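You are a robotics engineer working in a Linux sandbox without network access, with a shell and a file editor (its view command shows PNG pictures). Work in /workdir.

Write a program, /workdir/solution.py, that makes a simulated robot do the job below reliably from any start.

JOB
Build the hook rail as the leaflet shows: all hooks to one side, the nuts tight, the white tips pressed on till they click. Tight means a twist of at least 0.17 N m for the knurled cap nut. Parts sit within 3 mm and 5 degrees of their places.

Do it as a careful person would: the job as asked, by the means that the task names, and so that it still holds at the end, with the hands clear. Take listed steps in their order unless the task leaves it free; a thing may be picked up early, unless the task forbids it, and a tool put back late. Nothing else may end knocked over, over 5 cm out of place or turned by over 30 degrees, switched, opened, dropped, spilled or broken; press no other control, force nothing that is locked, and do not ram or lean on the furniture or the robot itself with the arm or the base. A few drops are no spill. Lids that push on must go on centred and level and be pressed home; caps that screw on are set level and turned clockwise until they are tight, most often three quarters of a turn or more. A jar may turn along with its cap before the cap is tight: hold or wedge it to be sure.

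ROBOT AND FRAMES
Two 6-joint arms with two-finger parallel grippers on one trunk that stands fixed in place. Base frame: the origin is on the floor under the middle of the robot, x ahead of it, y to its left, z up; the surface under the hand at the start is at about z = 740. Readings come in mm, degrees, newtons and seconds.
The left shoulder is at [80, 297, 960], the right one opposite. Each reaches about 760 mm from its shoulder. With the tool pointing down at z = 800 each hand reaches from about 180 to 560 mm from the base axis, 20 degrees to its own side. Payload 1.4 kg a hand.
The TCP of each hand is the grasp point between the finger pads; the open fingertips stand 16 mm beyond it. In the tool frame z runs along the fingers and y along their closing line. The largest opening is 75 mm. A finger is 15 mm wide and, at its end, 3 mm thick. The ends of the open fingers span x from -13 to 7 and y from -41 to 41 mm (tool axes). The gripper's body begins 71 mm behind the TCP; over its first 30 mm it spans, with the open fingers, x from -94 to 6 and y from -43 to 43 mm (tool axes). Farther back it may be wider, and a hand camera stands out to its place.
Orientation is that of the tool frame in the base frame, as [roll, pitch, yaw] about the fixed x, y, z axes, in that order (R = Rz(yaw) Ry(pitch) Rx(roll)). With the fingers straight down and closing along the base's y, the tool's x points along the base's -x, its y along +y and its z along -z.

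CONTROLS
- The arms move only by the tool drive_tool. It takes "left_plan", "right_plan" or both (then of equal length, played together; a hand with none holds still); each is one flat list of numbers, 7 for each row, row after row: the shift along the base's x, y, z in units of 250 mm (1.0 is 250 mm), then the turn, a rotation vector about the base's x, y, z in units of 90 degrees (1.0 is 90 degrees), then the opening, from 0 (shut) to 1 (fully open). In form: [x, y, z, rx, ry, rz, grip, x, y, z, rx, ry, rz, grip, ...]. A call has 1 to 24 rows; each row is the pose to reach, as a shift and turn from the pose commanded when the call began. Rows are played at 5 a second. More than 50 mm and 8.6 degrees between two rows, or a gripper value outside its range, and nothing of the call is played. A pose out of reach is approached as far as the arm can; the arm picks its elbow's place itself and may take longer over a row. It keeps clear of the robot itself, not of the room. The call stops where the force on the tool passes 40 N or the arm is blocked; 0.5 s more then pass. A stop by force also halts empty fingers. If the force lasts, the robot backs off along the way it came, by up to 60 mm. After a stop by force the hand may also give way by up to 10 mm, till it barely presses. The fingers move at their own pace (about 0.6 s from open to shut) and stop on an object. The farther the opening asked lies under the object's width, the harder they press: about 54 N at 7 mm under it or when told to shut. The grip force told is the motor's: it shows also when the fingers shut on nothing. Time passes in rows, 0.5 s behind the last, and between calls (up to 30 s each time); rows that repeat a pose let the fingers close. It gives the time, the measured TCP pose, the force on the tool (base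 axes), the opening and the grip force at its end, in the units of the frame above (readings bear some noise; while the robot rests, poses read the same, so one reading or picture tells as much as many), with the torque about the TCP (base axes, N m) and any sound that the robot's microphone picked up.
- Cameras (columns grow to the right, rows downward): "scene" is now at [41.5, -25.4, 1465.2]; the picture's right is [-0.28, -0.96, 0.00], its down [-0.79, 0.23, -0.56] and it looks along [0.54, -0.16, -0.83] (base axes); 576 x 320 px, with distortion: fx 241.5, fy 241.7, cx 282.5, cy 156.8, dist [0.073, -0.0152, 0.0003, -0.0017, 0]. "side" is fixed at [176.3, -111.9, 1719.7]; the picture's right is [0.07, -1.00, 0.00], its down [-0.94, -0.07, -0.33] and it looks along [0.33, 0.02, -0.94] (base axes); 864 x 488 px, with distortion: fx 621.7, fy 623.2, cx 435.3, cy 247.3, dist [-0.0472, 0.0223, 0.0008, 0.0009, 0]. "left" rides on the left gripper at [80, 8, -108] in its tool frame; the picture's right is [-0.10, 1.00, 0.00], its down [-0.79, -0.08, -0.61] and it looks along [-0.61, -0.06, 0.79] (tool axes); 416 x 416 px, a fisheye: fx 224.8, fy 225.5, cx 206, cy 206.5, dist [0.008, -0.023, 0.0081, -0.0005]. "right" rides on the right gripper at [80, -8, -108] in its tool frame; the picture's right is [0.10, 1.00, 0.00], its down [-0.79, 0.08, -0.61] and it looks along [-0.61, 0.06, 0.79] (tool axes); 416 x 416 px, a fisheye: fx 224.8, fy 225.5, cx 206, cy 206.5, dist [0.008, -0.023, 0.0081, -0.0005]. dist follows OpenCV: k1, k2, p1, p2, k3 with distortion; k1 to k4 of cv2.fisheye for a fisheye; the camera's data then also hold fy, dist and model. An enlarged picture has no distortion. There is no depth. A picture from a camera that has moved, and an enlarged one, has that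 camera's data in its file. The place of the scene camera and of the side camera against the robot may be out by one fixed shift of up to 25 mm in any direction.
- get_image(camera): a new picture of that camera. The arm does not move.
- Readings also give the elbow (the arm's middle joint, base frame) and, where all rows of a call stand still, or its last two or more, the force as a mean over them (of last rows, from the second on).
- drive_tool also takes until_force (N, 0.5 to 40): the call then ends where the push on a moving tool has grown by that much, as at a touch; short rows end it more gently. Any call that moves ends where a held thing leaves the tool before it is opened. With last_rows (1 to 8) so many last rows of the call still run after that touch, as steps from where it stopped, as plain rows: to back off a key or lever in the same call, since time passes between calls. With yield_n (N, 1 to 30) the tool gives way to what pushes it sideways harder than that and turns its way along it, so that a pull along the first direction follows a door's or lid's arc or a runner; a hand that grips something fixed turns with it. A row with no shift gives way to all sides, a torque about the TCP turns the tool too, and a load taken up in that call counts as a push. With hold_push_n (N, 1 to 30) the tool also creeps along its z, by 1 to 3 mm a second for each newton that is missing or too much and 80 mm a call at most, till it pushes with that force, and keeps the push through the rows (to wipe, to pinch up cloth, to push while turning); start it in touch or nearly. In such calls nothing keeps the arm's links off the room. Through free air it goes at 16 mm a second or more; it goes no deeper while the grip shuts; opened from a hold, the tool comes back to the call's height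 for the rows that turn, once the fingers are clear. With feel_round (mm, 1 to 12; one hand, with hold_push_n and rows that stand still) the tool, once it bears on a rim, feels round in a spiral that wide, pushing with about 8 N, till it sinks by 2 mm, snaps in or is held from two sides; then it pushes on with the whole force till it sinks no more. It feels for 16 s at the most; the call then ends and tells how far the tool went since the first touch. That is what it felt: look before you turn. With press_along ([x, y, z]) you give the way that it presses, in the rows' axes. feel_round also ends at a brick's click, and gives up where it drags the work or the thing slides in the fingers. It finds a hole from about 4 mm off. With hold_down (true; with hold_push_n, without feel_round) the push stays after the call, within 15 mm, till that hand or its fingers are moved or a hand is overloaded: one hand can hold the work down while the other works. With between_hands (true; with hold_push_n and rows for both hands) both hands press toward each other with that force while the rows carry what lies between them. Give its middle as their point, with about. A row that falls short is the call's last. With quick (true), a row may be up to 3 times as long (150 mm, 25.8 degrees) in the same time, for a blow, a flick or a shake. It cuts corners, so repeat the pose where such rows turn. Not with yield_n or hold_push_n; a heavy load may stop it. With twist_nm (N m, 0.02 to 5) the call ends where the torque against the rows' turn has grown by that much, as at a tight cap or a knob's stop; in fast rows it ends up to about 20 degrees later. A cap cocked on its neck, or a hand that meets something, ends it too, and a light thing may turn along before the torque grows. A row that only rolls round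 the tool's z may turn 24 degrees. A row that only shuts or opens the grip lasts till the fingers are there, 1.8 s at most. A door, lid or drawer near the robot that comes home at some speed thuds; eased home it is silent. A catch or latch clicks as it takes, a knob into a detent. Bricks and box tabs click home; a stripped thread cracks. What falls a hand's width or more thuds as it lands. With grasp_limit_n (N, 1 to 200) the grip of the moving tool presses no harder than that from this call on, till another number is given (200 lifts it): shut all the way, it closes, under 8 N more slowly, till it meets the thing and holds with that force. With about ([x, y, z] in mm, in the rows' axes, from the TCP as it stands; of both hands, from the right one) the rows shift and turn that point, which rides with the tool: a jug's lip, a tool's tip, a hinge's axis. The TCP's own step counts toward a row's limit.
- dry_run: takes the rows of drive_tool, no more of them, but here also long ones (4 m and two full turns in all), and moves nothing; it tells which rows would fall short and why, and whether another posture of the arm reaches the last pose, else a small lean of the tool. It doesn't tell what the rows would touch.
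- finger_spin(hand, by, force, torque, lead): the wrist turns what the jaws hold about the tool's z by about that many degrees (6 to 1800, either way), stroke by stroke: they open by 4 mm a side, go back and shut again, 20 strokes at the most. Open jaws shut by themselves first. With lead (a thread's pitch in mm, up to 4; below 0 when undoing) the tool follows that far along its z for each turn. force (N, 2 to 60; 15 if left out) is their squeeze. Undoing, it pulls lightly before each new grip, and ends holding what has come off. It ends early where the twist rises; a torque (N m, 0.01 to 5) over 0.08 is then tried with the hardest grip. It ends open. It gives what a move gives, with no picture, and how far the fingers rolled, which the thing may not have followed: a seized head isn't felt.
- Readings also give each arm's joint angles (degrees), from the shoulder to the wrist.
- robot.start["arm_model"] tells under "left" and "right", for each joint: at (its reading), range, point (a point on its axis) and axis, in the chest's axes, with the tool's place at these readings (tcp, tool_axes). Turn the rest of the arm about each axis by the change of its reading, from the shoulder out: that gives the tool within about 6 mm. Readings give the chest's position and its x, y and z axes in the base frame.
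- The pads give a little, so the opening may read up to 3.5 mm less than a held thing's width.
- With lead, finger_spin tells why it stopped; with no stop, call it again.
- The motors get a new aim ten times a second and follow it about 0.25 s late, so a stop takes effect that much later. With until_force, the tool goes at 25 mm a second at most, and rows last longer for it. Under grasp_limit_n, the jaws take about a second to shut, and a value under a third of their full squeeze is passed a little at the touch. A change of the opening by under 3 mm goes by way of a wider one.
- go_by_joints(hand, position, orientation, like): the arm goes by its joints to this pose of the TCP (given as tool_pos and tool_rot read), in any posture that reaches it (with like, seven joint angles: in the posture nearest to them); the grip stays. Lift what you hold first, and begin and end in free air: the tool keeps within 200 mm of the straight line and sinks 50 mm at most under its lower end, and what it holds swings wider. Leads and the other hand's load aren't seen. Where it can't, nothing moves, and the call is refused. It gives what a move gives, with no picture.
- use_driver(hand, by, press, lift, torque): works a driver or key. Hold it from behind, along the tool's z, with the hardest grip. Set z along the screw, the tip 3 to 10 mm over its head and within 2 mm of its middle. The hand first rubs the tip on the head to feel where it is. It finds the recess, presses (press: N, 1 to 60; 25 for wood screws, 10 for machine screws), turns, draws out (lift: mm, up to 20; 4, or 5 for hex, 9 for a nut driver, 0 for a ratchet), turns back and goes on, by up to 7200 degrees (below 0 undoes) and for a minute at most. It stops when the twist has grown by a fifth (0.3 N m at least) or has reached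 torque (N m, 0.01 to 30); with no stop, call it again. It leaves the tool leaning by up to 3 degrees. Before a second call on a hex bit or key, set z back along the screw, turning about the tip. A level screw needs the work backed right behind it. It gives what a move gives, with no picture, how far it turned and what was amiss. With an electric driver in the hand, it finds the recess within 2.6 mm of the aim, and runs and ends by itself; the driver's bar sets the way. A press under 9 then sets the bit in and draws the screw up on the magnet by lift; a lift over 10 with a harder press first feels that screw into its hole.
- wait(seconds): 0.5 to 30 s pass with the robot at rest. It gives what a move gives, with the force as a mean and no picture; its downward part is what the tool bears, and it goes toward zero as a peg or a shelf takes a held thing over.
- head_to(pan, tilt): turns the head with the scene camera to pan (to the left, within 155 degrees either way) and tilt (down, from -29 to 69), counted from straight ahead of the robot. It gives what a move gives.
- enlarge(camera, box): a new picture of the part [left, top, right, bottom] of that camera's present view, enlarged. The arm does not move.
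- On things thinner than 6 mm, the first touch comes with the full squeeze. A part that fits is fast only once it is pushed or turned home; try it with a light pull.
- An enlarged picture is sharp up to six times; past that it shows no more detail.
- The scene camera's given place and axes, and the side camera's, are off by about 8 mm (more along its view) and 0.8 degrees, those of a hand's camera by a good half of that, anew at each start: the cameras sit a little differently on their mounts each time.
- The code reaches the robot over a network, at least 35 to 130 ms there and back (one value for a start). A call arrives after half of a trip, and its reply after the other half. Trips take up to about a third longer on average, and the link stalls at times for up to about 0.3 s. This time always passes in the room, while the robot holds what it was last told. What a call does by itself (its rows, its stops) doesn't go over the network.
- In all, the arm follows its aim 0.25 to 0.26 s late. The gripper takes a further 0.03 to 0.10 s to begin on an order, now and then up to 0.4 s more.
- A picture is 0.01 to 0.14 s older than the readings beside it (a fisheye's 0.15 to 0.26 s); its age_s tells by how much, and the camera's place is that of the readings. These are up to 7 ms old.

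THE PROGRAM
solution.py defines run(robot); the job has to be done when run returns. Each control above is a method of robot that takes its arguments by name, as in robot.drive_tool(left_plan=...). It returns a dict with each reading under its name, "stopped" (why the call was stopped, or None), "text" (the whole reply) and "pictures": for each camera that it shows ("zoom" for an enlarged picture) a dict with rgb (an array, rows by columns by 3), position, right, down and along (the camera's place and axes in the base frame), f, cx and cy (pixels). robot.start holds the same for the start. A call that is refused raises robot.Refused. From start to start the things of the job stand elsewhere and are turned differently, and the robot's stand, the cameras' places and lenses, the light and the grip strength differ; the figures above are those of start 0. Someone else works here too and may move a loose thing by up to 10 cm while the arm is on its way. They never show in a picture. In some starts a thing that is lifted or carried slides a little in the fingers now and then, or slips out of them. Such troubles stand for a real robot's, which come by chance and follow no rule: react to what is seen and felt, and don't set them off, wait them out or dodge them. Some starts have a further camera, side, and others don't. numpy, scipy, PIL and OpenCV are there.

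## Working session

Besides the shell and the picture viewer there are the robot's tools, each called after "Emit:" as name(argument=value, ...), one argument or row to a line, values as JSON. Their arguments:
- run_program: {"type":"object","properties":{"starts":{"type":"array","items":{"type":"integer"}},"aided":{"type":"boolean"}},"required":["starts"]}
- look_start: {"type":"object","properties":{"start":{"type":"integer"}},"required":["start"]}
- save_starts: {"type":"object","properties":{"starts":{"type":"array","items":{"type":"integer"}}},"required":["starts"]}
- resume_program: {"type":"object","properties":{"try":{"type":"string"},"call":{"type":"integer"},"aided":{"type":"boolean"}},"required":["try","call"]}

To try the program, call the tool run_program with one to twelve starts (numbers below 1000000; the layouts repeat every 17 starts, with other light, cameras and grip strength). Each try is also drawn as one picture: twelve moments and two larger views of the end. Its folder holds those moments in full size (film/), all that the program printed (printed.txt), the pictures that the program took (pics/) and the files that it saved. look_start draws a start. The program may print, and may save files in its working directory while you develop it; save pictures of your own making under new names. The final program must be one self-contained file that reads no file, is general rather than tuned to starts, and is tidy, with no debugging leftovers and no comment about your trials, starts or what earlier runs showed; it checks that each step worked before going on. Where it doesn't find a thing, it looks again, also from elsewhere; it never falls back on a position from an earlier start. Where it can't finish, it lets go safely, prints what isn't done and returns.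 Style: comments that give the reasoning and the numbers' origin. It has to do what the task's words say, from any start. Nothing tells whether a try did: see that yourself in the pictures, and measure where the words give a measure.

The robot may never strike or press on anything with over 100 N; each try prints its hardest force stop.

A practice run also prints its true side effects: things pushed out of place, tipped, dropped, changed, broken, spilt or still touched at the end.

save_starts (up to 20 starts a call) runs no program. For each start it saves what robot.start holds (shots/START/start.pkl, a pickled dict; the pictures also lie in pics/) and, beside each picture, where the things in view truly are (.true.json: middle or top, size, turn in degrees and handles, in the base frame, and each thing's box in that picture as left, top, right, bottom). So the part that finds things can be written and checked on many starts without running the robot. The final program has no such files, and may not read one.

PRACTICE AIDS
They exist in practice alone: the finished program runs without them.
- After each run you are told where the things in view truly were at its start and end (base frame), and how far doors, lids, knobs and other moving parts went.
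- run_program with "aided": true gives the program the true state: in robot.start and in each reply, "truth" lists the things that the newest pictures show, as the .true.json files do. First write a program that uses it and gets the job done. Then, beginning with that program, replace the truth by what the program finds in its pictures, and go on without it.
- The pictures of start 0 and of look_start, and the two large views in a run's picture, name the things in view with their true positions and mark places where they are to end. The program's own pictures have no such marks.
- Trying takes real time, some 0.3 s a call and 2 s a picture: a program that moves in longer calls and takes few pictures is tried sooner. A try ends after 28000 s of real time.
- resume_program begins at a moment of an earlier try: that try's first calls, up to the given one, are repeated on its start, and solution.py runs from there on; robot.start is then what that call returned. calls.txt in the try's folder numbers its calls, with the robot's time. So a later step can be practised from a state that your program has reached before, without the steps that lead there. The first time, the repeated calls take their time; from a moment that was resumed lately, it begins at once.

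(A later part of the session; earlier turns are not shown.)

```bash
cd /workdir && cat src/70_build.py src/80_run.py
```

```text
# ---------------------------------------------------------------- building the rail

# The leaflet's steps after the plate, and how high over the table each part's foot ends up.
SEAT_HEIGHTS = dict(spacer=8.0, bar=24.0, hook=26.0, nut=42.0, tip=56.0)
# How far each slides down its stud or prong before it has to be turned or pressed, if at all.
SLIDES = dict(spacer=48.0, bar=32.0, hook=26.0, nut=6.5, tip=4.5)
# Where to try next if it doesn't slip on, along and across the line of sight. The chamfers
# catch from about 1.2 mm, and along that line the camera errs most.
PECKS = [(0, 0), (1.5, 0), (-1.5, 0), (0, 1.5), (0, -1.5), (3, 0), (-3, 0), (1.7, 1.7), (-1.7, -1.7), (1.7, -1.7), (-1.7, 1.7)]
PITCH, NUT_TRAVEL = 1.25, 7.5    # of the M8 studs, and from the thread's start down to the hook
NUT_TURN = NUT_TRAVEL / PITCH * 360
SNUG, TIGHT = 0.20, 0.24     # N m; the job asks for 0.17, and the pads slip at about 0.3
TURNING_OPENING = 38.0
ATTEMPTS = 8


def seats(kind):
    """Where the parts of a kind belong, in the plate's frame. The prongs point to the robot."""
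    lift = UP * SEAT_HEIGHTS[kind]
    if kind == "bar":
        return [Thing(kind, lift)]
    return [Thing(kind, place + lift - PRONG * (kind == "tip"), turn(2, 180)) for place in STUD_PLACES]


def sunk(turned):
    """How far down a nut is after that many degrees."""
    return min(turned, NUT_TURN) / 360 * PITCH


class Job(Hands):
    hand = None              # the arm that fits the present part
    turned = None            # how far the newest nut has been turned, as long as it is not tight

    # -- onto its stud or prong

    def find_pin(self, kind, top):
        """Where the hand's camera sees the top of the stud or prong that is expected
        at `top`; for the bar, the middle between the studs' tops. Gives the rail's yaw too."""
        arm, spot, spread = self.hand, UP * STUD_TOP, [2, 2, 1.5, 0.1, 0.1]
        cover = [arm.load.carried_by(*arm.pose)]
        if kind == "bar":
            # The inner stud on the camera's side gives the place, and the plate's long edge the yaw.
            place = min(STUD_PLACES[1:3], key=lambda place: norm(self.plate.world(place) - arm.lens.pos))
            stud = self.look(arm, Thing("stud", top - spot + self.plate.axes @ place), 13, spread + [0], cover=cover)
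            slab = Thing("plate", stud.pos - self.plate.axes @ place, self.plate.axes, SHAPES["plate"][:1])
            view = arm.close_view(stud.pos, 45)
            slab = best_fit(view, slab, 3, [2, 0, 0, 0, 0, 1.5], (-2, -1, 0, 1, 2), cover + self.fitted + [arm.fingers_in(view)])
            log("  slab", slab.pos - stud.pos + self.plate.axes @ place, slab.yaw - self.plate.yaw, slab.match)
            show(view, [slab], "slab", cover)
            found = self.plate.at(stud.pos - slab.axes @ place, slab.axes)
            found.match = stud.match
        elif kind in ("nut", "tip"):
            # Among so much chrome a short pin is easily mistaken, so its hook is found first.
            hook = min((part for part in self.fitted if part.kind == "hook"), key=lambda part: norm(part.pos - top))
            spot = UP * (STUD_TOP - SEAT_HEIGHTS["hook"]) if kind == "nut" else PRONG + UP * PRONG_TOP
            pin = Lathe([(4, HUB_TOP), (4, spot[2] - 1.6), (2.9, spot[2])]) if kind == "nut" else HOOK_ARM[0]
            solids = hook.solids + ([pin] if kind == "nut" else cap_nut(UP * HUB_TOP))
            view = arm.close_view(hook.skin if kind == "tip" else [top, top - 30 * UP], 17 if kind == "tip" else 26)
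            cover.append(arm.fingers_in(view))
            whole = best_fit(view, Thing("hook", hook.pos, hook.axes, solids), 13, spread + [2], (-2, 0, 2), cover)
            found = best_fit(view, Thing("pin", whole.pos, whole.axes, [pin]), 1.5, [1, 1, 1, 0, 0, 0], cover=cover)
            log("  hook", whole.pos - hook.pos, whole.match, found.pos - whole.pos)
            show(view, [whole, found], "pin", cover)
        else:
            found = self.look(arm, Thing("stud", top - spot, self.plate.axes), 13, spread + [0], cover=cover)
        log("pin", found.world(spot) - top, found.match)
        if found.match < 0.3:
            raise Setback("the place for a %s is not in sight" % kind)
        self.track_plate(top, found.world(spot))
        return found.world(spot), found.yaw

    def track_plate(self, expected, seen):
        """The plate slides easily. Share a miss at one point out between a shift (3 mm are
        likely) and a turn (1.5 degrees), allowing 1.5 mm for the sighting itself."""
        rates = np.c_[np.eye(2), np.radians(np.cross(UP, expected - self.plate.pos))[:2]]
        likely = np.diag([3.0, 3.0, 1.5]) ** 2
        change = likely @ rates.T @ np.linalg.solve(rates @ likely @ rates.T + 1.5 ** 2 * np.eye(2), (seen - expected)[:2])
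        self.move_plate(self.plate.at(self.plate.pos + change * [1, 1, 0], turn(2, change[2]) @ self.plate.axes))

    def line_up(self, seat, place):
        """Find out how the load lies to its stud or prong. Gives the hand's pose at which
        the load's hole is right on the top of it."""
        arm, kind = self.hand, seat.kind
        mouth = UP * 4 * (kind == "hook")          # a hook's lips hang 4 mm under its saddle
        top = self.plate.world(seat.pos * [1, 1, 0] + UP * (SEAT_HEIGHTS["hook"] + PRONG_TOP if kind == "tip" else STUD_TOP))
        meeting = lambda: holding(arm.load, place.at(top - mouth))
        pos, axes = meeting()
        across = unit(axes[:, 1] * [1, 1, 0])
        across *= np.sign(across @ (arm.base - pos))
        if kind in ROUND:
            # The pin has to show under the near side of the load.
            to_camera = pos + 18 * UP + axes @ arm.mount[0] - top
            hidden = HOLDS[kind][0] / 2 + 7 - 18 * norm(to_camera[:2]) / to_camera[2]
            hover = pos + 18 * UP - max(hidden, 0) * unit(to_camera * [1, 1, 0]), axes
        else:
            # Bar and hook hide the stud, so they look from beside it.
            hover = pos + 18 * UP + across * (40 if kind == "bar" else 34), axes
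        self.travel(arm, hover)
        arm.settle(*hover)
        seen = self.check_load(arm)
        top, yaw = self.find_pin(kind, top)
        if kind == "bar":
            place = place.at(place.pos, turn(2, yaw))
        else:
            if kind == "hook":
                place = self.on_plate(seat)
            # One picture leaves open how far away the load is. Resting its rim on the
            # top tells its height, and with that its place along the line of sight.
            pos, axes = meeting()
            arm.move(pos + across * (5.5 if kind == "tip" else 7) + 8 * UP, axes, step=15.0)
            for _ in range(3):
                if not arm.lower(16):
                    raise Setback("a %s met nothing where its place was seen" % kind)
                rise = top[2] - arm.load.carried_by(*arm.pose).world(mouth)[2]
                log("touch", rise, arm.force)
                if rise > -3.5:          # no picture errs by more; then the joints' friction has passed for a touch
                    break
            arm.load = raised(seen, rise).seen_from(*seen.view.tool)
            arm.move(arm.goal[0] + 6 * UP)
        return meeting()

    def slip_on(self, kind, meeting):
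        """Lower the load as far as it slides. Rubbing about for the hole would only drag
        the plate along, so after a miss the hand lifts and tries beside."""
        arm, (pos, axes) = self.hand, meeting
        along, across = flat(heading(axes[:, 0]) + 180), unit(axes[:, 1] * [1, 1, 0])
        depth = lambda: pos[2] - arm.pose[0][2]
        # Depths read up to 4 mm short after a long slide, 2 mm after a short one. A hook on its lips is 4 mm high.
        enough = SLIDES[kind] - dict(spacer=6.0, bar=4.5).get(kind, 2.5)
        # The bar has to meet four studs at once, and its ends may hang some mm low.
        rise, swings = (9, (0, 0.6, -0.6)) if kind == "bar" else (5, (0,))
        for swing, (ahead, aside) in itertools.product(swings, PECKS):
            over, axes = pos + ahead * along + aside * across + rise * UP, turn(2, swing) @ meeting[1]
            arm.settle(over, axes)
            arm.lower(rise + SLIDES[kind] + 6, 6)
            log("peck", ahead, aside, "depth", depth(), (arm.pose[0] - pos)[:2], arm.force)
            if depth() > min(5, enough):
                break
            arm.move(arm.goal[0] * [1, 1, 0] + UP * over[2])
        else:
            raise Setback("a %s would not go on" % kind)
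        # A hole that leans on its stud catches at the ledge under the thread, and a hook's
        # lips on the bar's edges. A shake frees it.
        rock = dict(hook=2.8, bar=0.4).get(kind, 0)
        for attempt in range(9):
            if depth() > enough:
                return
            here = arm.goal[0] + 2 * UP
            arm.play([(here + flat(120.0 * k + 90 * attempt) * 2.5 * 0.8 ** k, turn(2, 2 * (-0.7) ** k) @ axes) for k in range(7)]
                     + [(here + flat(100.0 * attempt) * 0.8 * (attempt > 0), turn(2, rock * (0, 1, -1)[attempt % 3]) @ axes)])
            arm.lower(SLIDES[kind] - depth() + 4, 9)
            log("shake", depth(), (arm.pose[0] - pos)[:2], arm.force)
        if depth() < enough:
            raise Setback("a %s sticks on its way down" % kind)

    # -- nuts and tips

    def spanner(self, nut):
        """The grip, and the first and last yaw, for long clockwise strokes round this nut.
        A far one needs a tilted hand; the roll joint allows 102 degrees to either side."""
        arm, best = self.hand, (None, 0, 0)
        yaws = heading(nut.pos - arm.base) + np.linspace(102, -102, 25)
        things = self.things()
        for grip in [Grip("nut", tilt) for tilt in range(0, 45, 5)]:
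            poses = [grip.on(nut.at(nut.pos - NUT_TRAVEL * UP, turn(2, yaw))) for yaw in yaws]
            first = None
            for yaw, pose in zip(yaws, poses):
                if arm.slack(pose[0] + 10 * UP, pose[1]) > 4 and arm.clearance([pose], TURNING_OPENING, things) > 2:
                    first = yaw if first is None else first
                    if first - yaw > best[1] - best[2] + 10 * (grip is not best[0]):
                        best = grip, first, yaw
                else:
                    first = None
            if best[1] - best[2] > 190:
                break
        return best

    def regrip(self):
        """Take hold of the nut that a setback has left on its stud."""
        seated = self.fitted[-1]
        nut = seated.at(seated.pos + UP * (NUT_TRAVEL - sunk(self.turned)))
        plan = self.transfer(self.hand, nut, [(0, nut)], grips("nut", 44))
        if not plan:
            raise Setback("there is no room to turn a nut")
        try:
            self.grasp(self.hand, *plan[:2], seated)
        except Gone:
            self.fitted, self.turned = self.fitted[:-1], None
            raise

    def screw(self):
        """Turn the nut that the hand holds on its stud until it is tight."""
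        arm, self.turned = self.hand, self.turned or 0.0
        nut = Thing("nut", arm.load.carried_by(*arm.goal).pos + sunk(self.turned) * UP)
        arm.load, tilt, stops = None, arm.hold.tilt, 0
        grip, first, last = self.spanner(nut)
        if first - last < 30:
            raise Setback("there is no room to turn a nut")
        log("spanner", grip.tilt, first - last)
        yaw = lambda: (first + last) / 2 + wrap(heading(arm.pose[1][:, 1]) - 90 - (first + last) / 2)
        at = lambda yaw, down, tilt=grip.tilt: Grip("nut", tilt).on(nut.at(nut.pos - down * UP, turn(2, yaw)))
        for _ in range(int((NUT_TURN + 500) / (first - last)) + 6):
            start = (first + last) / 2 + 10 if stops % 2 else first
            arm.grip(TURNING_OPENING)
            count = int(max(abs(start - yaw()) / 22, abs(grip.tilt - tilt) / 8)) + 2
            back = [at(y, sunk(self.turned), t) for y, t in np.linspace((yaw(), tilt), (start, grip.tilt), count)[1:]]
            if min(arm.slack(*pose) for pose in back) < 2 or arm.clearance(back, TURNING_OPENING, self.things()) < 0.5:
                # The first grip may lie outside the strokes' range; then the way leads over the nut.
                log("over the nut")
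                self.release(arm, TURNING_OPENING)
                self.travel(arm, drawn_back(back[-1], HOVER))
                arm.settle(*drawn_back(back[-1], 24))
                stopped = arm.move(*back[-1], step=4.0, until_force=12)
            else:
                stopped = arm.play(back + back[-1:], quick=True)
            if stopped:
                raise Setback("the hand was stopped beside a nut")
            arm.grip(0)
            tilt = grip.tilt
            if abs(arm.width + PAD_GIVE - grip.width) > 3.2:
                raise Setback("the fingers missed a nut")
            if stops % 2:
                # A slow pull with a fresh grip proves it. Leaning on it keeps the plate from turning too.
                why = arm.play([at(start - a, sunk(self.turned) + 2.5) for a in np.arange(0, 23, 2.0)], twist_nm=TIGHT)
            else:
                quick = self.turned + start - last < NUT_TURN - 250
                angles = np.linspace(0, start - last, int((start - last - 1) / (17 if quick else 8.5)) + 2)[1:]
                why = arm.play([at(start - a, sunk(self.turned + a)) for a in angles], twist_nm=SNUG, quick=bool(quick))
            self.turned += start - yaw()
            log("stroke", round(self.turned), arm.width, arm.force, arm.pose[0][2] - at(0, sunk(self.turned))[0][2], why and why[14:60])
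            resisted = bool(why and "torque" in why)
            if resisted and stops % 2 and self.turned > NUT_TURN - 400:
                self.turned = None
                return
            stops += resisted or stops % 2
        raise Setback("a nut does not get tight as it should")

    def press(self, meeting):
        """Push the tip home. It snaps at about 9 N, 9 mm down, and at 14 N the rail would
        begin to tip over its front edge; hence the small steps."""
        arm = self.hand
        depth = lambda: meeting[0][2] - arm.pose[0][2]
        for _ in range(12):
            arm.move(arm.goal[0] - 1.5 * UP)
            log("press", depth(), arm.pose[0][2] - arm.goal[0][2], arm.force, arm.clicked)
            if arm.force[2] > (8 if arm.clicked else 15) or arm.clicked and depth() > 12:
                break
        arm.move(arm.pose[0])
        if not arm.clicked:
            raise Setback("a tip does not click")

    # -- the whole job

    def fit(self, seat):
        kind = seat.kind
        if self.turned is None:
            self.hand, place = self.fetch(seat)
            meeting = self.line_up(seat, place)
            self.hand.clicked = False
            self.slip_on(kind, meeting)
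            if kind == "tip":
                self.press(meeting)
            self.fitted.append(self.on_plate(seat))
        else:
            self.regrip()
        if kind == "nut":
            self.screw()
        self.release(self.hand, self.hand.hold.opening)

    def clear_hands(self):
        for arm in (self.right, self.left):
            if arm.load:
                self.put_back(arm)
            elif arm.goal[0][2] < TABLE + 100:
                self.release(arm, max(arm.width + 14, arm.opening))

    def persist(self, step, *arguments):
        """Do the step. After a setback, get the hands clear, look at the table anew and try again."""
        self.failures, used = [], 0
        while True:
            try:
                if used:
                    self.clear_hands()
                    self.survey()
                return step(*arguments)
            except (Setback, self.robot.Refused) as trouble:
                log("SETBACK", trouble, self.right.reply["time_s"])
                used += getattr(trouble, "attempts", 1)
                if used >= ATTEMPTS:
                    raise

    def calibrate_both(self):
        for arm in (self.right, self.left):
            self.persist(self.calibrate, arm)

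    def build(self):
        self.persist(lambda: self.plate or self.survey())
        self.calibrate_both()
        save_state(self, "cal")
        with contextlib.suppress(Setback):       # what is left there may yet be reached later
            self.persist(self.clear_board)
        self.persist(self.clear_hands)
        for kind in SEAT_HEIGHTS:
            for seat in seats(kind):
                try:
                    self.persist(self.fit, seat)
                except Setback:
                    # So many setbacks may come from the calibration. It can be done anew until nuts hide the studs.
                    if self.wanted("nut") < len(STUD_PLACES):
                        raise
                    self.persist(self.clear_hands)
                    self.calibrate_both()
                    self.persist(self.fit, seat)
            save_state(self, kind)

    def lacking(self):
        items = ["%d x %s" % (self.wanted(kind), kind) for kind in SEAT_HEIGHTS if self.wanted(kind)]
        return ", ".join(["the last nut's tightening"] * (self.turned is not None) + items)

    def withdraw(self):
        """Lay down what a hand still holds, and take the hands away from the work."""
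        for step in (self.clear_hands, lambda: self.park(self.right), lambda: self.park(self.left)):
            with contextlib.suppress(Setback, self.robot.Refused):
                step()


def run(robot):
    job = Job(robot)
    try:
        job.build()
        print("The hook rail is built.")
    except (Setback, robot.Refused) as trouble:
        print("Not done, because %s. The rail still lacks: %s." % (trouble, job.lacking()))
    finally:
        job.withdraw()
```

```bash
cd /workdir && cat src/65_hands.py && cat src/25_fit.py
```

```text
# ---------------------------------------------------------------- taking up and setting down

TRAIL = 1.3                  # how far over its aim a hand ends that comes down
# The least share of a part's outline that shows when it is there. Edges drown in
# chrome's reflections, and most in those of an upturned hook's saddle.
LEAST_MATCH = {"spacer": 0.4, "tip": 0.55, "upturned hook": 0.2}


def holding(load, place):
    """The hand's pose that brings its load to this place."""
    axes = place.axes @ load.axes.T
    return place.pos - axes @ load.pos, axes


class Hands(Eyes):
    """Takes parts up, and moves them to where the hand that fits them can use them."""

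    def grasp(self, arm, grip, part, known):
        """Shut the fingers on the part, which is on the lists as `known`."""
        # Two looks from 45 mm apart tell how far away it is.
        pos, axes = drawn_back(grip.on(part), HOVER)
        sides = [(pos + mm * unit(axes[:, 1] * [1, 1, 0]), axes) for mm in (45, -45, 30, -30, 0)]
        first = next((pose for pose in sides if arm.slack(*pose) > 3 and arm.clearance(
            [pose, ((pos + pose[0]) / 2, axes)], grip.opening, self.things()) > 10), sides[-1])
        self.travel(arm, first, opening=grip.opening)
        fits, height = [], part.pos[2]
        for reach, play, turns in ((18, 3, 10), (5, 2, 2)):
            if fits:
                arm.move(*drawn_back(grip.on(part), HOVER))
            arm.settle(*(drawn_back(grip.on(part), 24) if fits else first))
            fits.append(self.sight_part(arm, part, reach, [play, play, 1.5, 0, 0], turns, but=known))
            log("look", part.kind, fits[-1].pos - part.pos, wrap(fits[-1].yaw - part.yaw), fits[-1].match)
            if fits[-1].match < LEAST_MATCH.get(part.kind, 0.3):
                raise Gone("a %s is not where it was" % part.kind)
            part = fits[-1] if part.sort == "bar" else crossing(fits, height)
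        pos, axes = grip.on(part)
        above = pos + 12 * UP, axes
        if arm.play(arm.line(*above, 6.0) + arm.line(pos - TRAIL * UP, axes, 4.0, above), until_force=12):
            log("met", arm.pose[0] - pos, arm.force)
            if arm.pose[0][2] > pos[2] + 3.5:
                raise Setback("the fingers met something beside a %s" % part.kind)
            arm.move(arm.goal[0] + 2.5 * UP)
        arm.grip(0)
        log("shut", arm.width, arm.force, arm.pose[0] - pos)
        # A hook's saddle is 2 mm wider than its hub. Caught askew, it turns the hook and soon slips.
        if not -2.6 < arm.width + PAD_GIVE - grip.width < (1.2 if grip.askew else 2.6):
            raise Setback("the fingers missed a %s" % part.kind)
        load = part.seen_from(*arm.pose)
        load.pos[1] -= load.world(grip.pinch)[1]             # the pads centre it between them
        arm.load, arm.hold, arm.source = load.at(load.pos, grip.axes.T), grip, part

    def take(self, arm, grip, part, known):
        """Pick up the part. If that goes wrong, both it and the grip stay in doubt."""
        self.loose.remove(known)
        self.doubtful.append(known)
        self.failures.append((grip, part.pos))
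        self.grasp(arm, grip, part, known)
        self.doubtful.remove(known)
        pos, axes = grip.on(arm.source)
        above = pos + 12 * UP, axes
        arm.play(arm.line(*above, 5.0) + arm.line(*drawn_back((pos, axes), HOVER), 15.0, above))
        self.check_load(arm)
        self.failures.pop()

    def check_load(self, arm):
        """Look how the load lies in the hand now; it may have slid."""
        load = arm.load
        found = self.sight_part(arm, load.carried_by(*arm.pose), 6, [1, 1, 1, 2, 2], 16, level=False)
        new = found.seen_from(*found.view.tool)
        log("held", arm.width, new.pos - load.pos, to_rotvec(new.axes @ load.axes.T), found.match)
        if found.match < min(LEAST_MATCH.get(load.kind, 0.3), 0.3):
            raise Setback("a %s does not lie in the hand as it should" % load.kind)
        arm.load = new
        return found

    def release(self, arm, opening):
        arm.load = None
        arm.grip(opening)
        pos, axes = arm.goal
        arm.play(arm.line(pos + 22 * UP, step=8.0) + [drawn_back((pos, axes), HOVER)])

    def set_down(self, arm, spot):
        """Put the load on the table. One that leans there is left to tip over onto its foot."""
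        self.travel(arm, drawn_back(holding(arm.load, spot), HOVER))
        self.check_load(arm)
        pos, axes = holding(arm.load, spot)
        arm.move(pos + 8 * UP, axes, step=5.0, until_force=12)
        touched = arm.lower(18)
        part = arm.load.carried_by(*arm.pose)
        if part.pos[2] > spot.pos[2] + 9:
            raise Setback("something is in the way where a %s is to stand" % part.sort)
        log("set down", bool(touched), part.pos - spot.pos)
        if spot.axes[2, 2] > 0.99 and abs(part.pos[2] - spot.pos[2]) < 6 and touched and part.sort != "bar":
            self.loose.append(part.at(np.r_[part.pos[:2], spot.pos[2]], turn(2, part.yaw)))
        else:
            self.doubtful.append(part)
        self.release(arm, arm.hold.opening)

    def put_back(self, arm):
        """Free the load from whatever it is on, and leave it where it was taken from."""
        for angle in (1.5, -1.5, 0):
            pos, axes = arm.goal
            height = TABLE + STUD_TOP + 35 - arm.load.carried_by(*arm.pose).skin[:, 2].min()
            if height < 0 or not arm.move(pos + height * UP, step=5.0, until_force=15):
                pos, axes = holding(arm.load, arm.source)
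                if arm.slack(pos, axes) < 2:     # it has turned in the fingers
                    pos, axes = arm.hold.on(arm.source)
                self.travel(arm, drawn_back((pos, axes), HOVER))
                arm.feel_toward(pos - 10 * UP)
                break
            arm.move(arm.goal[0] - 2 * UP, turn(2, angle) @ axes)
        self.doubtful.append(arm.load.carried_by(*arm.pose))
        self.release(arm, arm.hold.opening)

    def relay(self, part, fitter):
        """An arm, a grip and the part's poses before and after, to move it to a good place
        for the hand that fits it, and to tip it up if it has fallen; None if there is no way."""
        arms = sorted((self.right, self.left), key=lambda arm: arm.strain(part.pos) + 100 * (arm is not fitter))
        ways = [turning_over(part.kind)] if part.kind in RESTS else []
        ways += [(None, grips(part.kind, most, any_way=True)) for most in (40, 60)]
        for lean, choices in ways[:1 if part.sort == "bar" else None]:
            spots = self.rest_spots(part) if part.sort == "bar" else self.free_spots(part, fitter, lean)
            for arm in arms:
                plan = self.transfer(arm, part, spots, choices)
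                if plan:
                    return arm, *plan
        return None

    def fitters(self, place):
        """The arms that can bring a part to this place on the rail, each with its grips, the best first.
        The right hand has the finer calibration; beyond 535 mm it has to lean over by more than 20 degrees."""
        arms = sorted((self.right, self.left),
                      key=lambda arm: max(norm((place.pos - arm.base)[:2]), 515) + 20 * (arm is self.left))
        for most, arm in itertools.product((30, 44), arms):
            choices = grips(place.kind, most)
            if any(self.best_place(arm, grip, [(0, place)], None)[1] for grip in choices):
                yield arm, choices

    def next_move(self, place):
        """The part to move next for this place on the rail, the arm, the grip, and the part's
        poses before and after. If no part can go there at once, one is brought nearer or
        stood up, or else a neighbour is cleared out of its way. None if no grip serves."""
        parts = [part for part in self.loose if part.sort == place.kind]
        neighbours = [other for other in self.loose
                      if other not in parts and min(part.gap(other.pos) for part in parts) < 50]
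        for self.margin, movable in [(margin, parts) for margin in MARGINS] + [(MARGINS[1], neighbours)]:
            for fitter, choices in self.fitters(place):
                parts.sort(key=lambda part: (part.kind in RESTS, norm(part.pos - fitter.base)))
                for part in parts:
                    plan = part.kind == place.kind and self.transfer(fitter, part, [(0, place)], choices)
                    if plan:
                        return part, fitter, *plan
                for part in movable:
                    plan = part.kind != "bar" and self.relay(part, fitter)
                    if plan:
                        return part, *plan
        return None

    def shove(self, parts):
        """Slide one of these parts into the open with the back of the shut fingers."""
        ways = ((part, arm, self.shoving(arm, part)) for part in parts for arm in (self.right, self.left) if part.sort != "bar")
        part, arm, plan = next((way for way in ways if way[2]), (parts[0], None, None))
        self.loose.remove(part)
        self.doubtful.append(part)
        if not plan:
            raise Setback("no hand can get at a %s" % part.kind)
        (pos, axes), end, shift = plan
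        log("== shove", part.kind, arm.side, part.pos, shift, axes[:, 2], arm.reply["time_s"])
        hover = pos - 60 * axes[:, 2], axes
        self.travel(arm, hover, opening=0)
        arm.settle(*hover)
        found = self.sight_part(arm, part, 14, [3, 3, 1.5, 0, 0], 10, but=part)
        log("look", part.kind, found.pos - part.pos, found.match)
        if found.match < LEAST_MATCH.get(part.kind, 0.3):
            raise Gone("a %s is not where it was" % part.kind)
        offset = (found.pos - part.pos) * [1, 1, 0]
        if arm.move(pos + offset, step=5.0, until_force=8):
            offset[2] += 2.5                                 # it has met the table
        log("behind", arm.pose[0] - pos, arm.force)
        self.doubtful[-1] = found.at(found.pos + shift)
        arm.move(end[0] + offset, end[1], step=5.0, until_force=12)
        log("shoved", arm.pose[0] - end[0], arm.force)
        pos, axes = arm.goal[0] - 4 * unit(shift), arm.goal[1]
        arm.play([(pos, axes)] + arm.line(pos - 60 * axes[:, 2], axes, 15.0, (pos, axes)))

    def clear_board(self):
        """A hand gets at parts by the robot's board only if it leans far out over the plate.
        So they are moved into the open while the plate is still bare."""
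        for point in BY_BOARD:
            if len(self.known_parts()) < sum(map(self.wanted, ("bar", "spacer", "hook", "nut", "tip"))):
                self.scan(*point)
        board, self.margin = BODY.at(self.right.base - self.right.told_base), MARGINS[0]
        for _ in range(4):
            parts = [part for part in self.known_parts() if board.gap(part.skin * [1, 1, 0] + 850 * UP).min() < HOVER]
            if not parts:
                return
            move = self.relay(parts[0], self.right)
            if move:
                arm, grip, start, end = move
                log("== clear", parts[0].kind, grip.tilt, start.yaw, arm.side, parts[0].pos, end.pos, arm.reply["time_s"])
                self.take(arm, grip, start, parts[0])
                self.set_down(arm, end)
            else:
                self.shove(parts)

    def fetch(self, seat):
        """Get a part for this seat into a hand. Gives the arm, and the pose that the part is to have on the rail."""
        for _ in range(6):
            self.take_stock(seat.kind)
            move = self.next_move(self.on_plate(seat))
            if not move:
                self.shove([part for part in self.loose if part.sort == seat.kind])
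                continue
            part, arm, grip, start, end = move
            final = norm(end.pos - self.on_plate(seat).pos) < 1
            log("== fetch" if final else "== relay", part.kind, grip.tilt, grip.turned, 0, grip.hold, arm.side, self.margin, part.pos, end.pos, end.yaw, arm.reply["time_s"])
            self.take(arm, grip, start, part)
            if final:
                return arm, end
            self.set_down(arm, end)
        raise Setback("no %s comes to stand where a hand can take it to the rail" % seat.kind)


# ---------------------------------------------------------------- fitting a shape to a picture

DIRECTIONS = 12          # edge directions told apart in the coarse search
CLEAR_EDGE = 0.12        # a step of this share of the brightness counts as a full edge
DARK = 25.0              # added to the brightness, so that grain in black doesn't count


def outline(view, thing, step, cover):
    """The thing's edge points within the picture, their pixels and unit normals."""
    points, ways = thing.edges(view.pos, step, cover)
    px = view.pixels(points)
    along = unit(view.pixels(points + 0.05 * ways) - px)
    inside = view.shows(px, 3)
    return points[inside], px[inside], (along[:, ::-1] * [1, -1])[inside]


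def silhouette(view, things, margin=0):
    """The pixels that these things cover, and that many round them."""
    mask = np.zeros(view.size[::-1], np.uint8)
    for thing in things:
        for solid in thing.solids:
            points = thing.world(solid.points)
            px = view.pixels(points[(points - view.pos) @ view.axes[:, 2] > 20])
            if len(px):
                cv2.fillConvexPoly(mask, cv2.convexHull(np.round(px).astype(np.int32)), 1)
    return cv2.dilate(mask, cv2.getStructuringElement(cv2.MORPH_ELLIPSE, (2 * margin + 1,) * 2)) > 0


def motion(view, thing, points):
    """Pixels that these points move for each mm of shift and degree of turn of the thing."""
    moves = [np.broadcast_to(e, points.shape) for e in np.eye(3)]
    moves += [np.radians(np.cross(e, points - thing.pos)) for e in np.eye(3)]
    px = view.pixels(points)
    return np.stack([(view.pixels(points + 0.01 * m) - px) / 0.01 for m in moves], -1)


def edge_maps(view, shrink):
    """For each direction, how clearly an edge runs that way near each pixel (0 to 1)."""
    image = cv2.GaussianBlur(view.rgb.astype(np.float32), (0, 0), 0.4 + 0.6 * shrink)
    small = cv2.warpAffine(np.log(image + DARK), np.diag([1 / shrink] * 3)[:2], tuple((view.size / shrink).astype(int)))
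    dy, dx = np.gradient(small, axis=(0, 1))
    xx, yy, xy = (dx * dx).mean(2), (dy * dy).mean(2), (dx * dy).mean(2)
    maps = []
    for a in np.arange(DIRECTIONS) * 2 * np.pi / DIRECTIONS:
        across = np.sqrt(np.maximum((xx - yy) * np.cos(a) + 2 * xy * np.sin(a), 0))
        maps.append(3 * across / (3 * across + CLEAR_EDGE))
    return np.array(maps, np.float32)


def candidates(view, thing, reach, turns=(0,), grain=0.7, step=1.5, cover=(), level=True):
    """Slide the outline over the picture, up to `reach` mm and at each of these turns, and
    give the three places where it meets the most edges. With `level` the thing keeps its height."""
    middle = thing.edges(view.pos, 4 * step)[0].mean(0)
    rates = motion(view, thing, middle)[:, :3] * [1, 1, 0 if level else 1]
    scale = np.linalg.norm(rates, 2)
    shrink = max(1.0, grain * scale)
    half = int(np.ceil(reach * scale / shrink))
    maps = np.pad(edge_maps(view, shrink), ((0, 0), (half, half + 2), (half, half + 2)))
    grid = np.stack(np.meshgrid(*[np.arange(-half, half + 1)] * 2), -1) * shrink
    shifts = grid @ np.linalg.pinv(rates).T
    # Of two equal matches the nearer one is the likelier.
    favour = np.where(norm(shifts) <= reach, 1 - 0.1 * (norm(shifts) / reach) ** 2, 0)
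    scores = np.zeros((len(turns),) + favour.shape, np.float32)
    for angle, total in zip(turns, scores):
        _, px, normals = outline(view, thing.at(thing.pos, turn(2, angle) @ thing.axes), step, cover)
        kinds = np.round(heading(normals) / 180 * DIRECTIONS).astype(int) % DIRECTIONS
        for kind, (x, y) in zip(kinds, np.round(px / shrink).astype(int)):
            total += maps[kind, y:y + 2 * half + 1, x:x + 2 * half + 1]
        total *= favour / max(len(px), 1)
    found = []
    while not found or len(found) < 3 and scores.max() > 0.75 * found[0].match:
        best = np.unravel_index(scores.argmax(), scores.shape)
        shift = shifts[best[1:]] * (scores[best] > 0)
        found.append(thing.at(thing.pos + shift, turn(2, turns[best[0]]) @ thing.axes))
        found[-1].match = scores[best]
        scores[:, norm(shifts - shift) < 3 * grain] = 0
    return found


def search(*arguments, **options):
    return candidates(*arguments, **options)[0]


def find_edges(image, px, normals, reach):
    """Across each outline point, the offset in pixels of the best edge and its clearness."""
    offsets = np.arange(-np.ceil(reach) - 2, np.ceil(reach) + 2.1, 0.5)
    profile = 0
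    for aside in (-2, 0, 2):
        at = px[:, None] + normals[:, None] * offsets[:, None] + aside * (normals[:, ::-1] * [1, -1])[:, None]
        profile += cv2.remap(image, at.astype(np.float32), None, cv2.INTER_LINEAR, borderMode=cv2.BORDER_REPLICATE) / 3
    steps = norm(profile[:, 4:] - profile[:, :-4]) / (norm(profile).mean(1, keepdims=True) + np.sqrt(3) * DARK)
    before, here, after = steps[:, :-2], steps[:, 1:-1], steps[:, 2:]
    clear = np.where((here >= before) & (here > after), 2 * here / (2 * here + CLEAR_EDGE), 0)
    exact = offsets[3:-3] + 0.25 * (before - after) / np.minimum(before - 2 * here + after, -1e-9)
    pick = np.arange(len(px)), (clear * np.exp(-0.5 * (offsets[3:-3] / reach) ** 2 * 2)).argmax(1)
    return np.clip(exact[pick], -2 * reach, 2 * reach), clear[pick]


def refine(views, thing, spread, step=0.8, cover=(), prior=None):
    """Draw the outline onto the nearest edges. `spread` is how far the pose may differ
    from the prior one: three shifts and three turns. The result's `match` is the share
    of its outline that lies on a clear edge."""
    prior = prior or thing
    spread = np.array(spread, float) + 1e-4
    images = [cv2.GaussianBlur(view.rgb.astype(np.float32), (0, 0), 1.0) for view in views]
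    for reach_mm, least in ((1.0, 3), (0.7, 2.5), (0.5, 2), (0.4, 1.5), (0.3, 1.5), (0.3, 1.5)):
        found = [np.zeros((0, 9))]
        for view, image in zip(views, images):
            points, px, normals = outline(view, thing, step, cover)
            if len(points):
                rates = np.einsum("ni,nij->nj", normals, motion(view, thing, points))
                reach = max(reach_mm * norm(rates[:, :3]).mean(), least)
                found.append(np.c_[(*find_edges(image, px, normals, reach), np.full(len(px), reach), rates)])
        found = np.concatenate(found)
        if len(found) < 10:
            return thing.at(thing.pos)
        (offsets, clear, reach), rates = found[:, :3].T, found[:, 3:]
        drift = np.r_[thing.pos - prior.pos, to_rotvec(thing.axes @ prior.axes.T)]
        change = np.zeros(6)
        for _ in range(4):
            misses = (offsets - rates @ change) / reach
            # Neighbouring points err alike, so the outline counts as 50 readings to a pixel.
            weights = clear ** 2 / (1 + (2 * misses) ** 2) ** 2 * 50 / len(found)
            change = np.linalg.solve((rates.T * weights) @ rates + np.diag(spread ** -2.0),
                                     (rates.T * weights) @ offsets - drift / spread ** 2)
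        thing = thing.at(thing.pos + change[:3], from_rotvec(change[3:]) @ thing.axes)
    thing.match = np.mean((clear > 0.35) & (np.abs(misses) < 0.7))
    return thing


def best_fit(view, thing, reach, spread, turns=(0,), cover=(), level=True):
    """The thing as this picture shows it, within `reach` mm of where it is expected."""
    fits = [refine([view], rough, spread, cover=cover, prior=rough if reach > 8 else thing)
            for rough in candidates(view, thing, reach, turns, grain=0.5, cover=cover, level=level)]
    found = max(fits, key=lambda fit: fit.match)
    found.view = view
    return found


def sight_line(found):
    """From the camera to the middle of what it saw of a thing. A fit gets this
    direction right even where reflections make it miss the distance by 5 mm."""
    return unit(found.edges(found.view.pos, 3.0)[0].mean(0) - found.view.pos)


def raised(found, rise):
    """The pose that looks the same in its picture but lies that much higher."""
    ray = sight_line(found)
    return found.at(found.pos + ray * rise / ray[2])


def crossing(fits, height):
    """Where the lines of sight of several fits meet, at about this height. The doubts are
    0.4 mm across a line (gear play), 4 mm along it, and 1.5 mm in the height."""
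    weight = np.outer(UP, UP) / 1.5 ** 2
    total = weight @ UP * height
    for found in fits:
        ray = sight_line(found)
        own = np.eye(3) / 0.4 ** 2 + np.outer(ray, ray) * (1 / 4 ** 2 - 1 / 0.4 ** 2)
        weight, total = weight + own, total + own @ found.pos
    return fits[-1].at(np.linalg.solve(weight, total))
```

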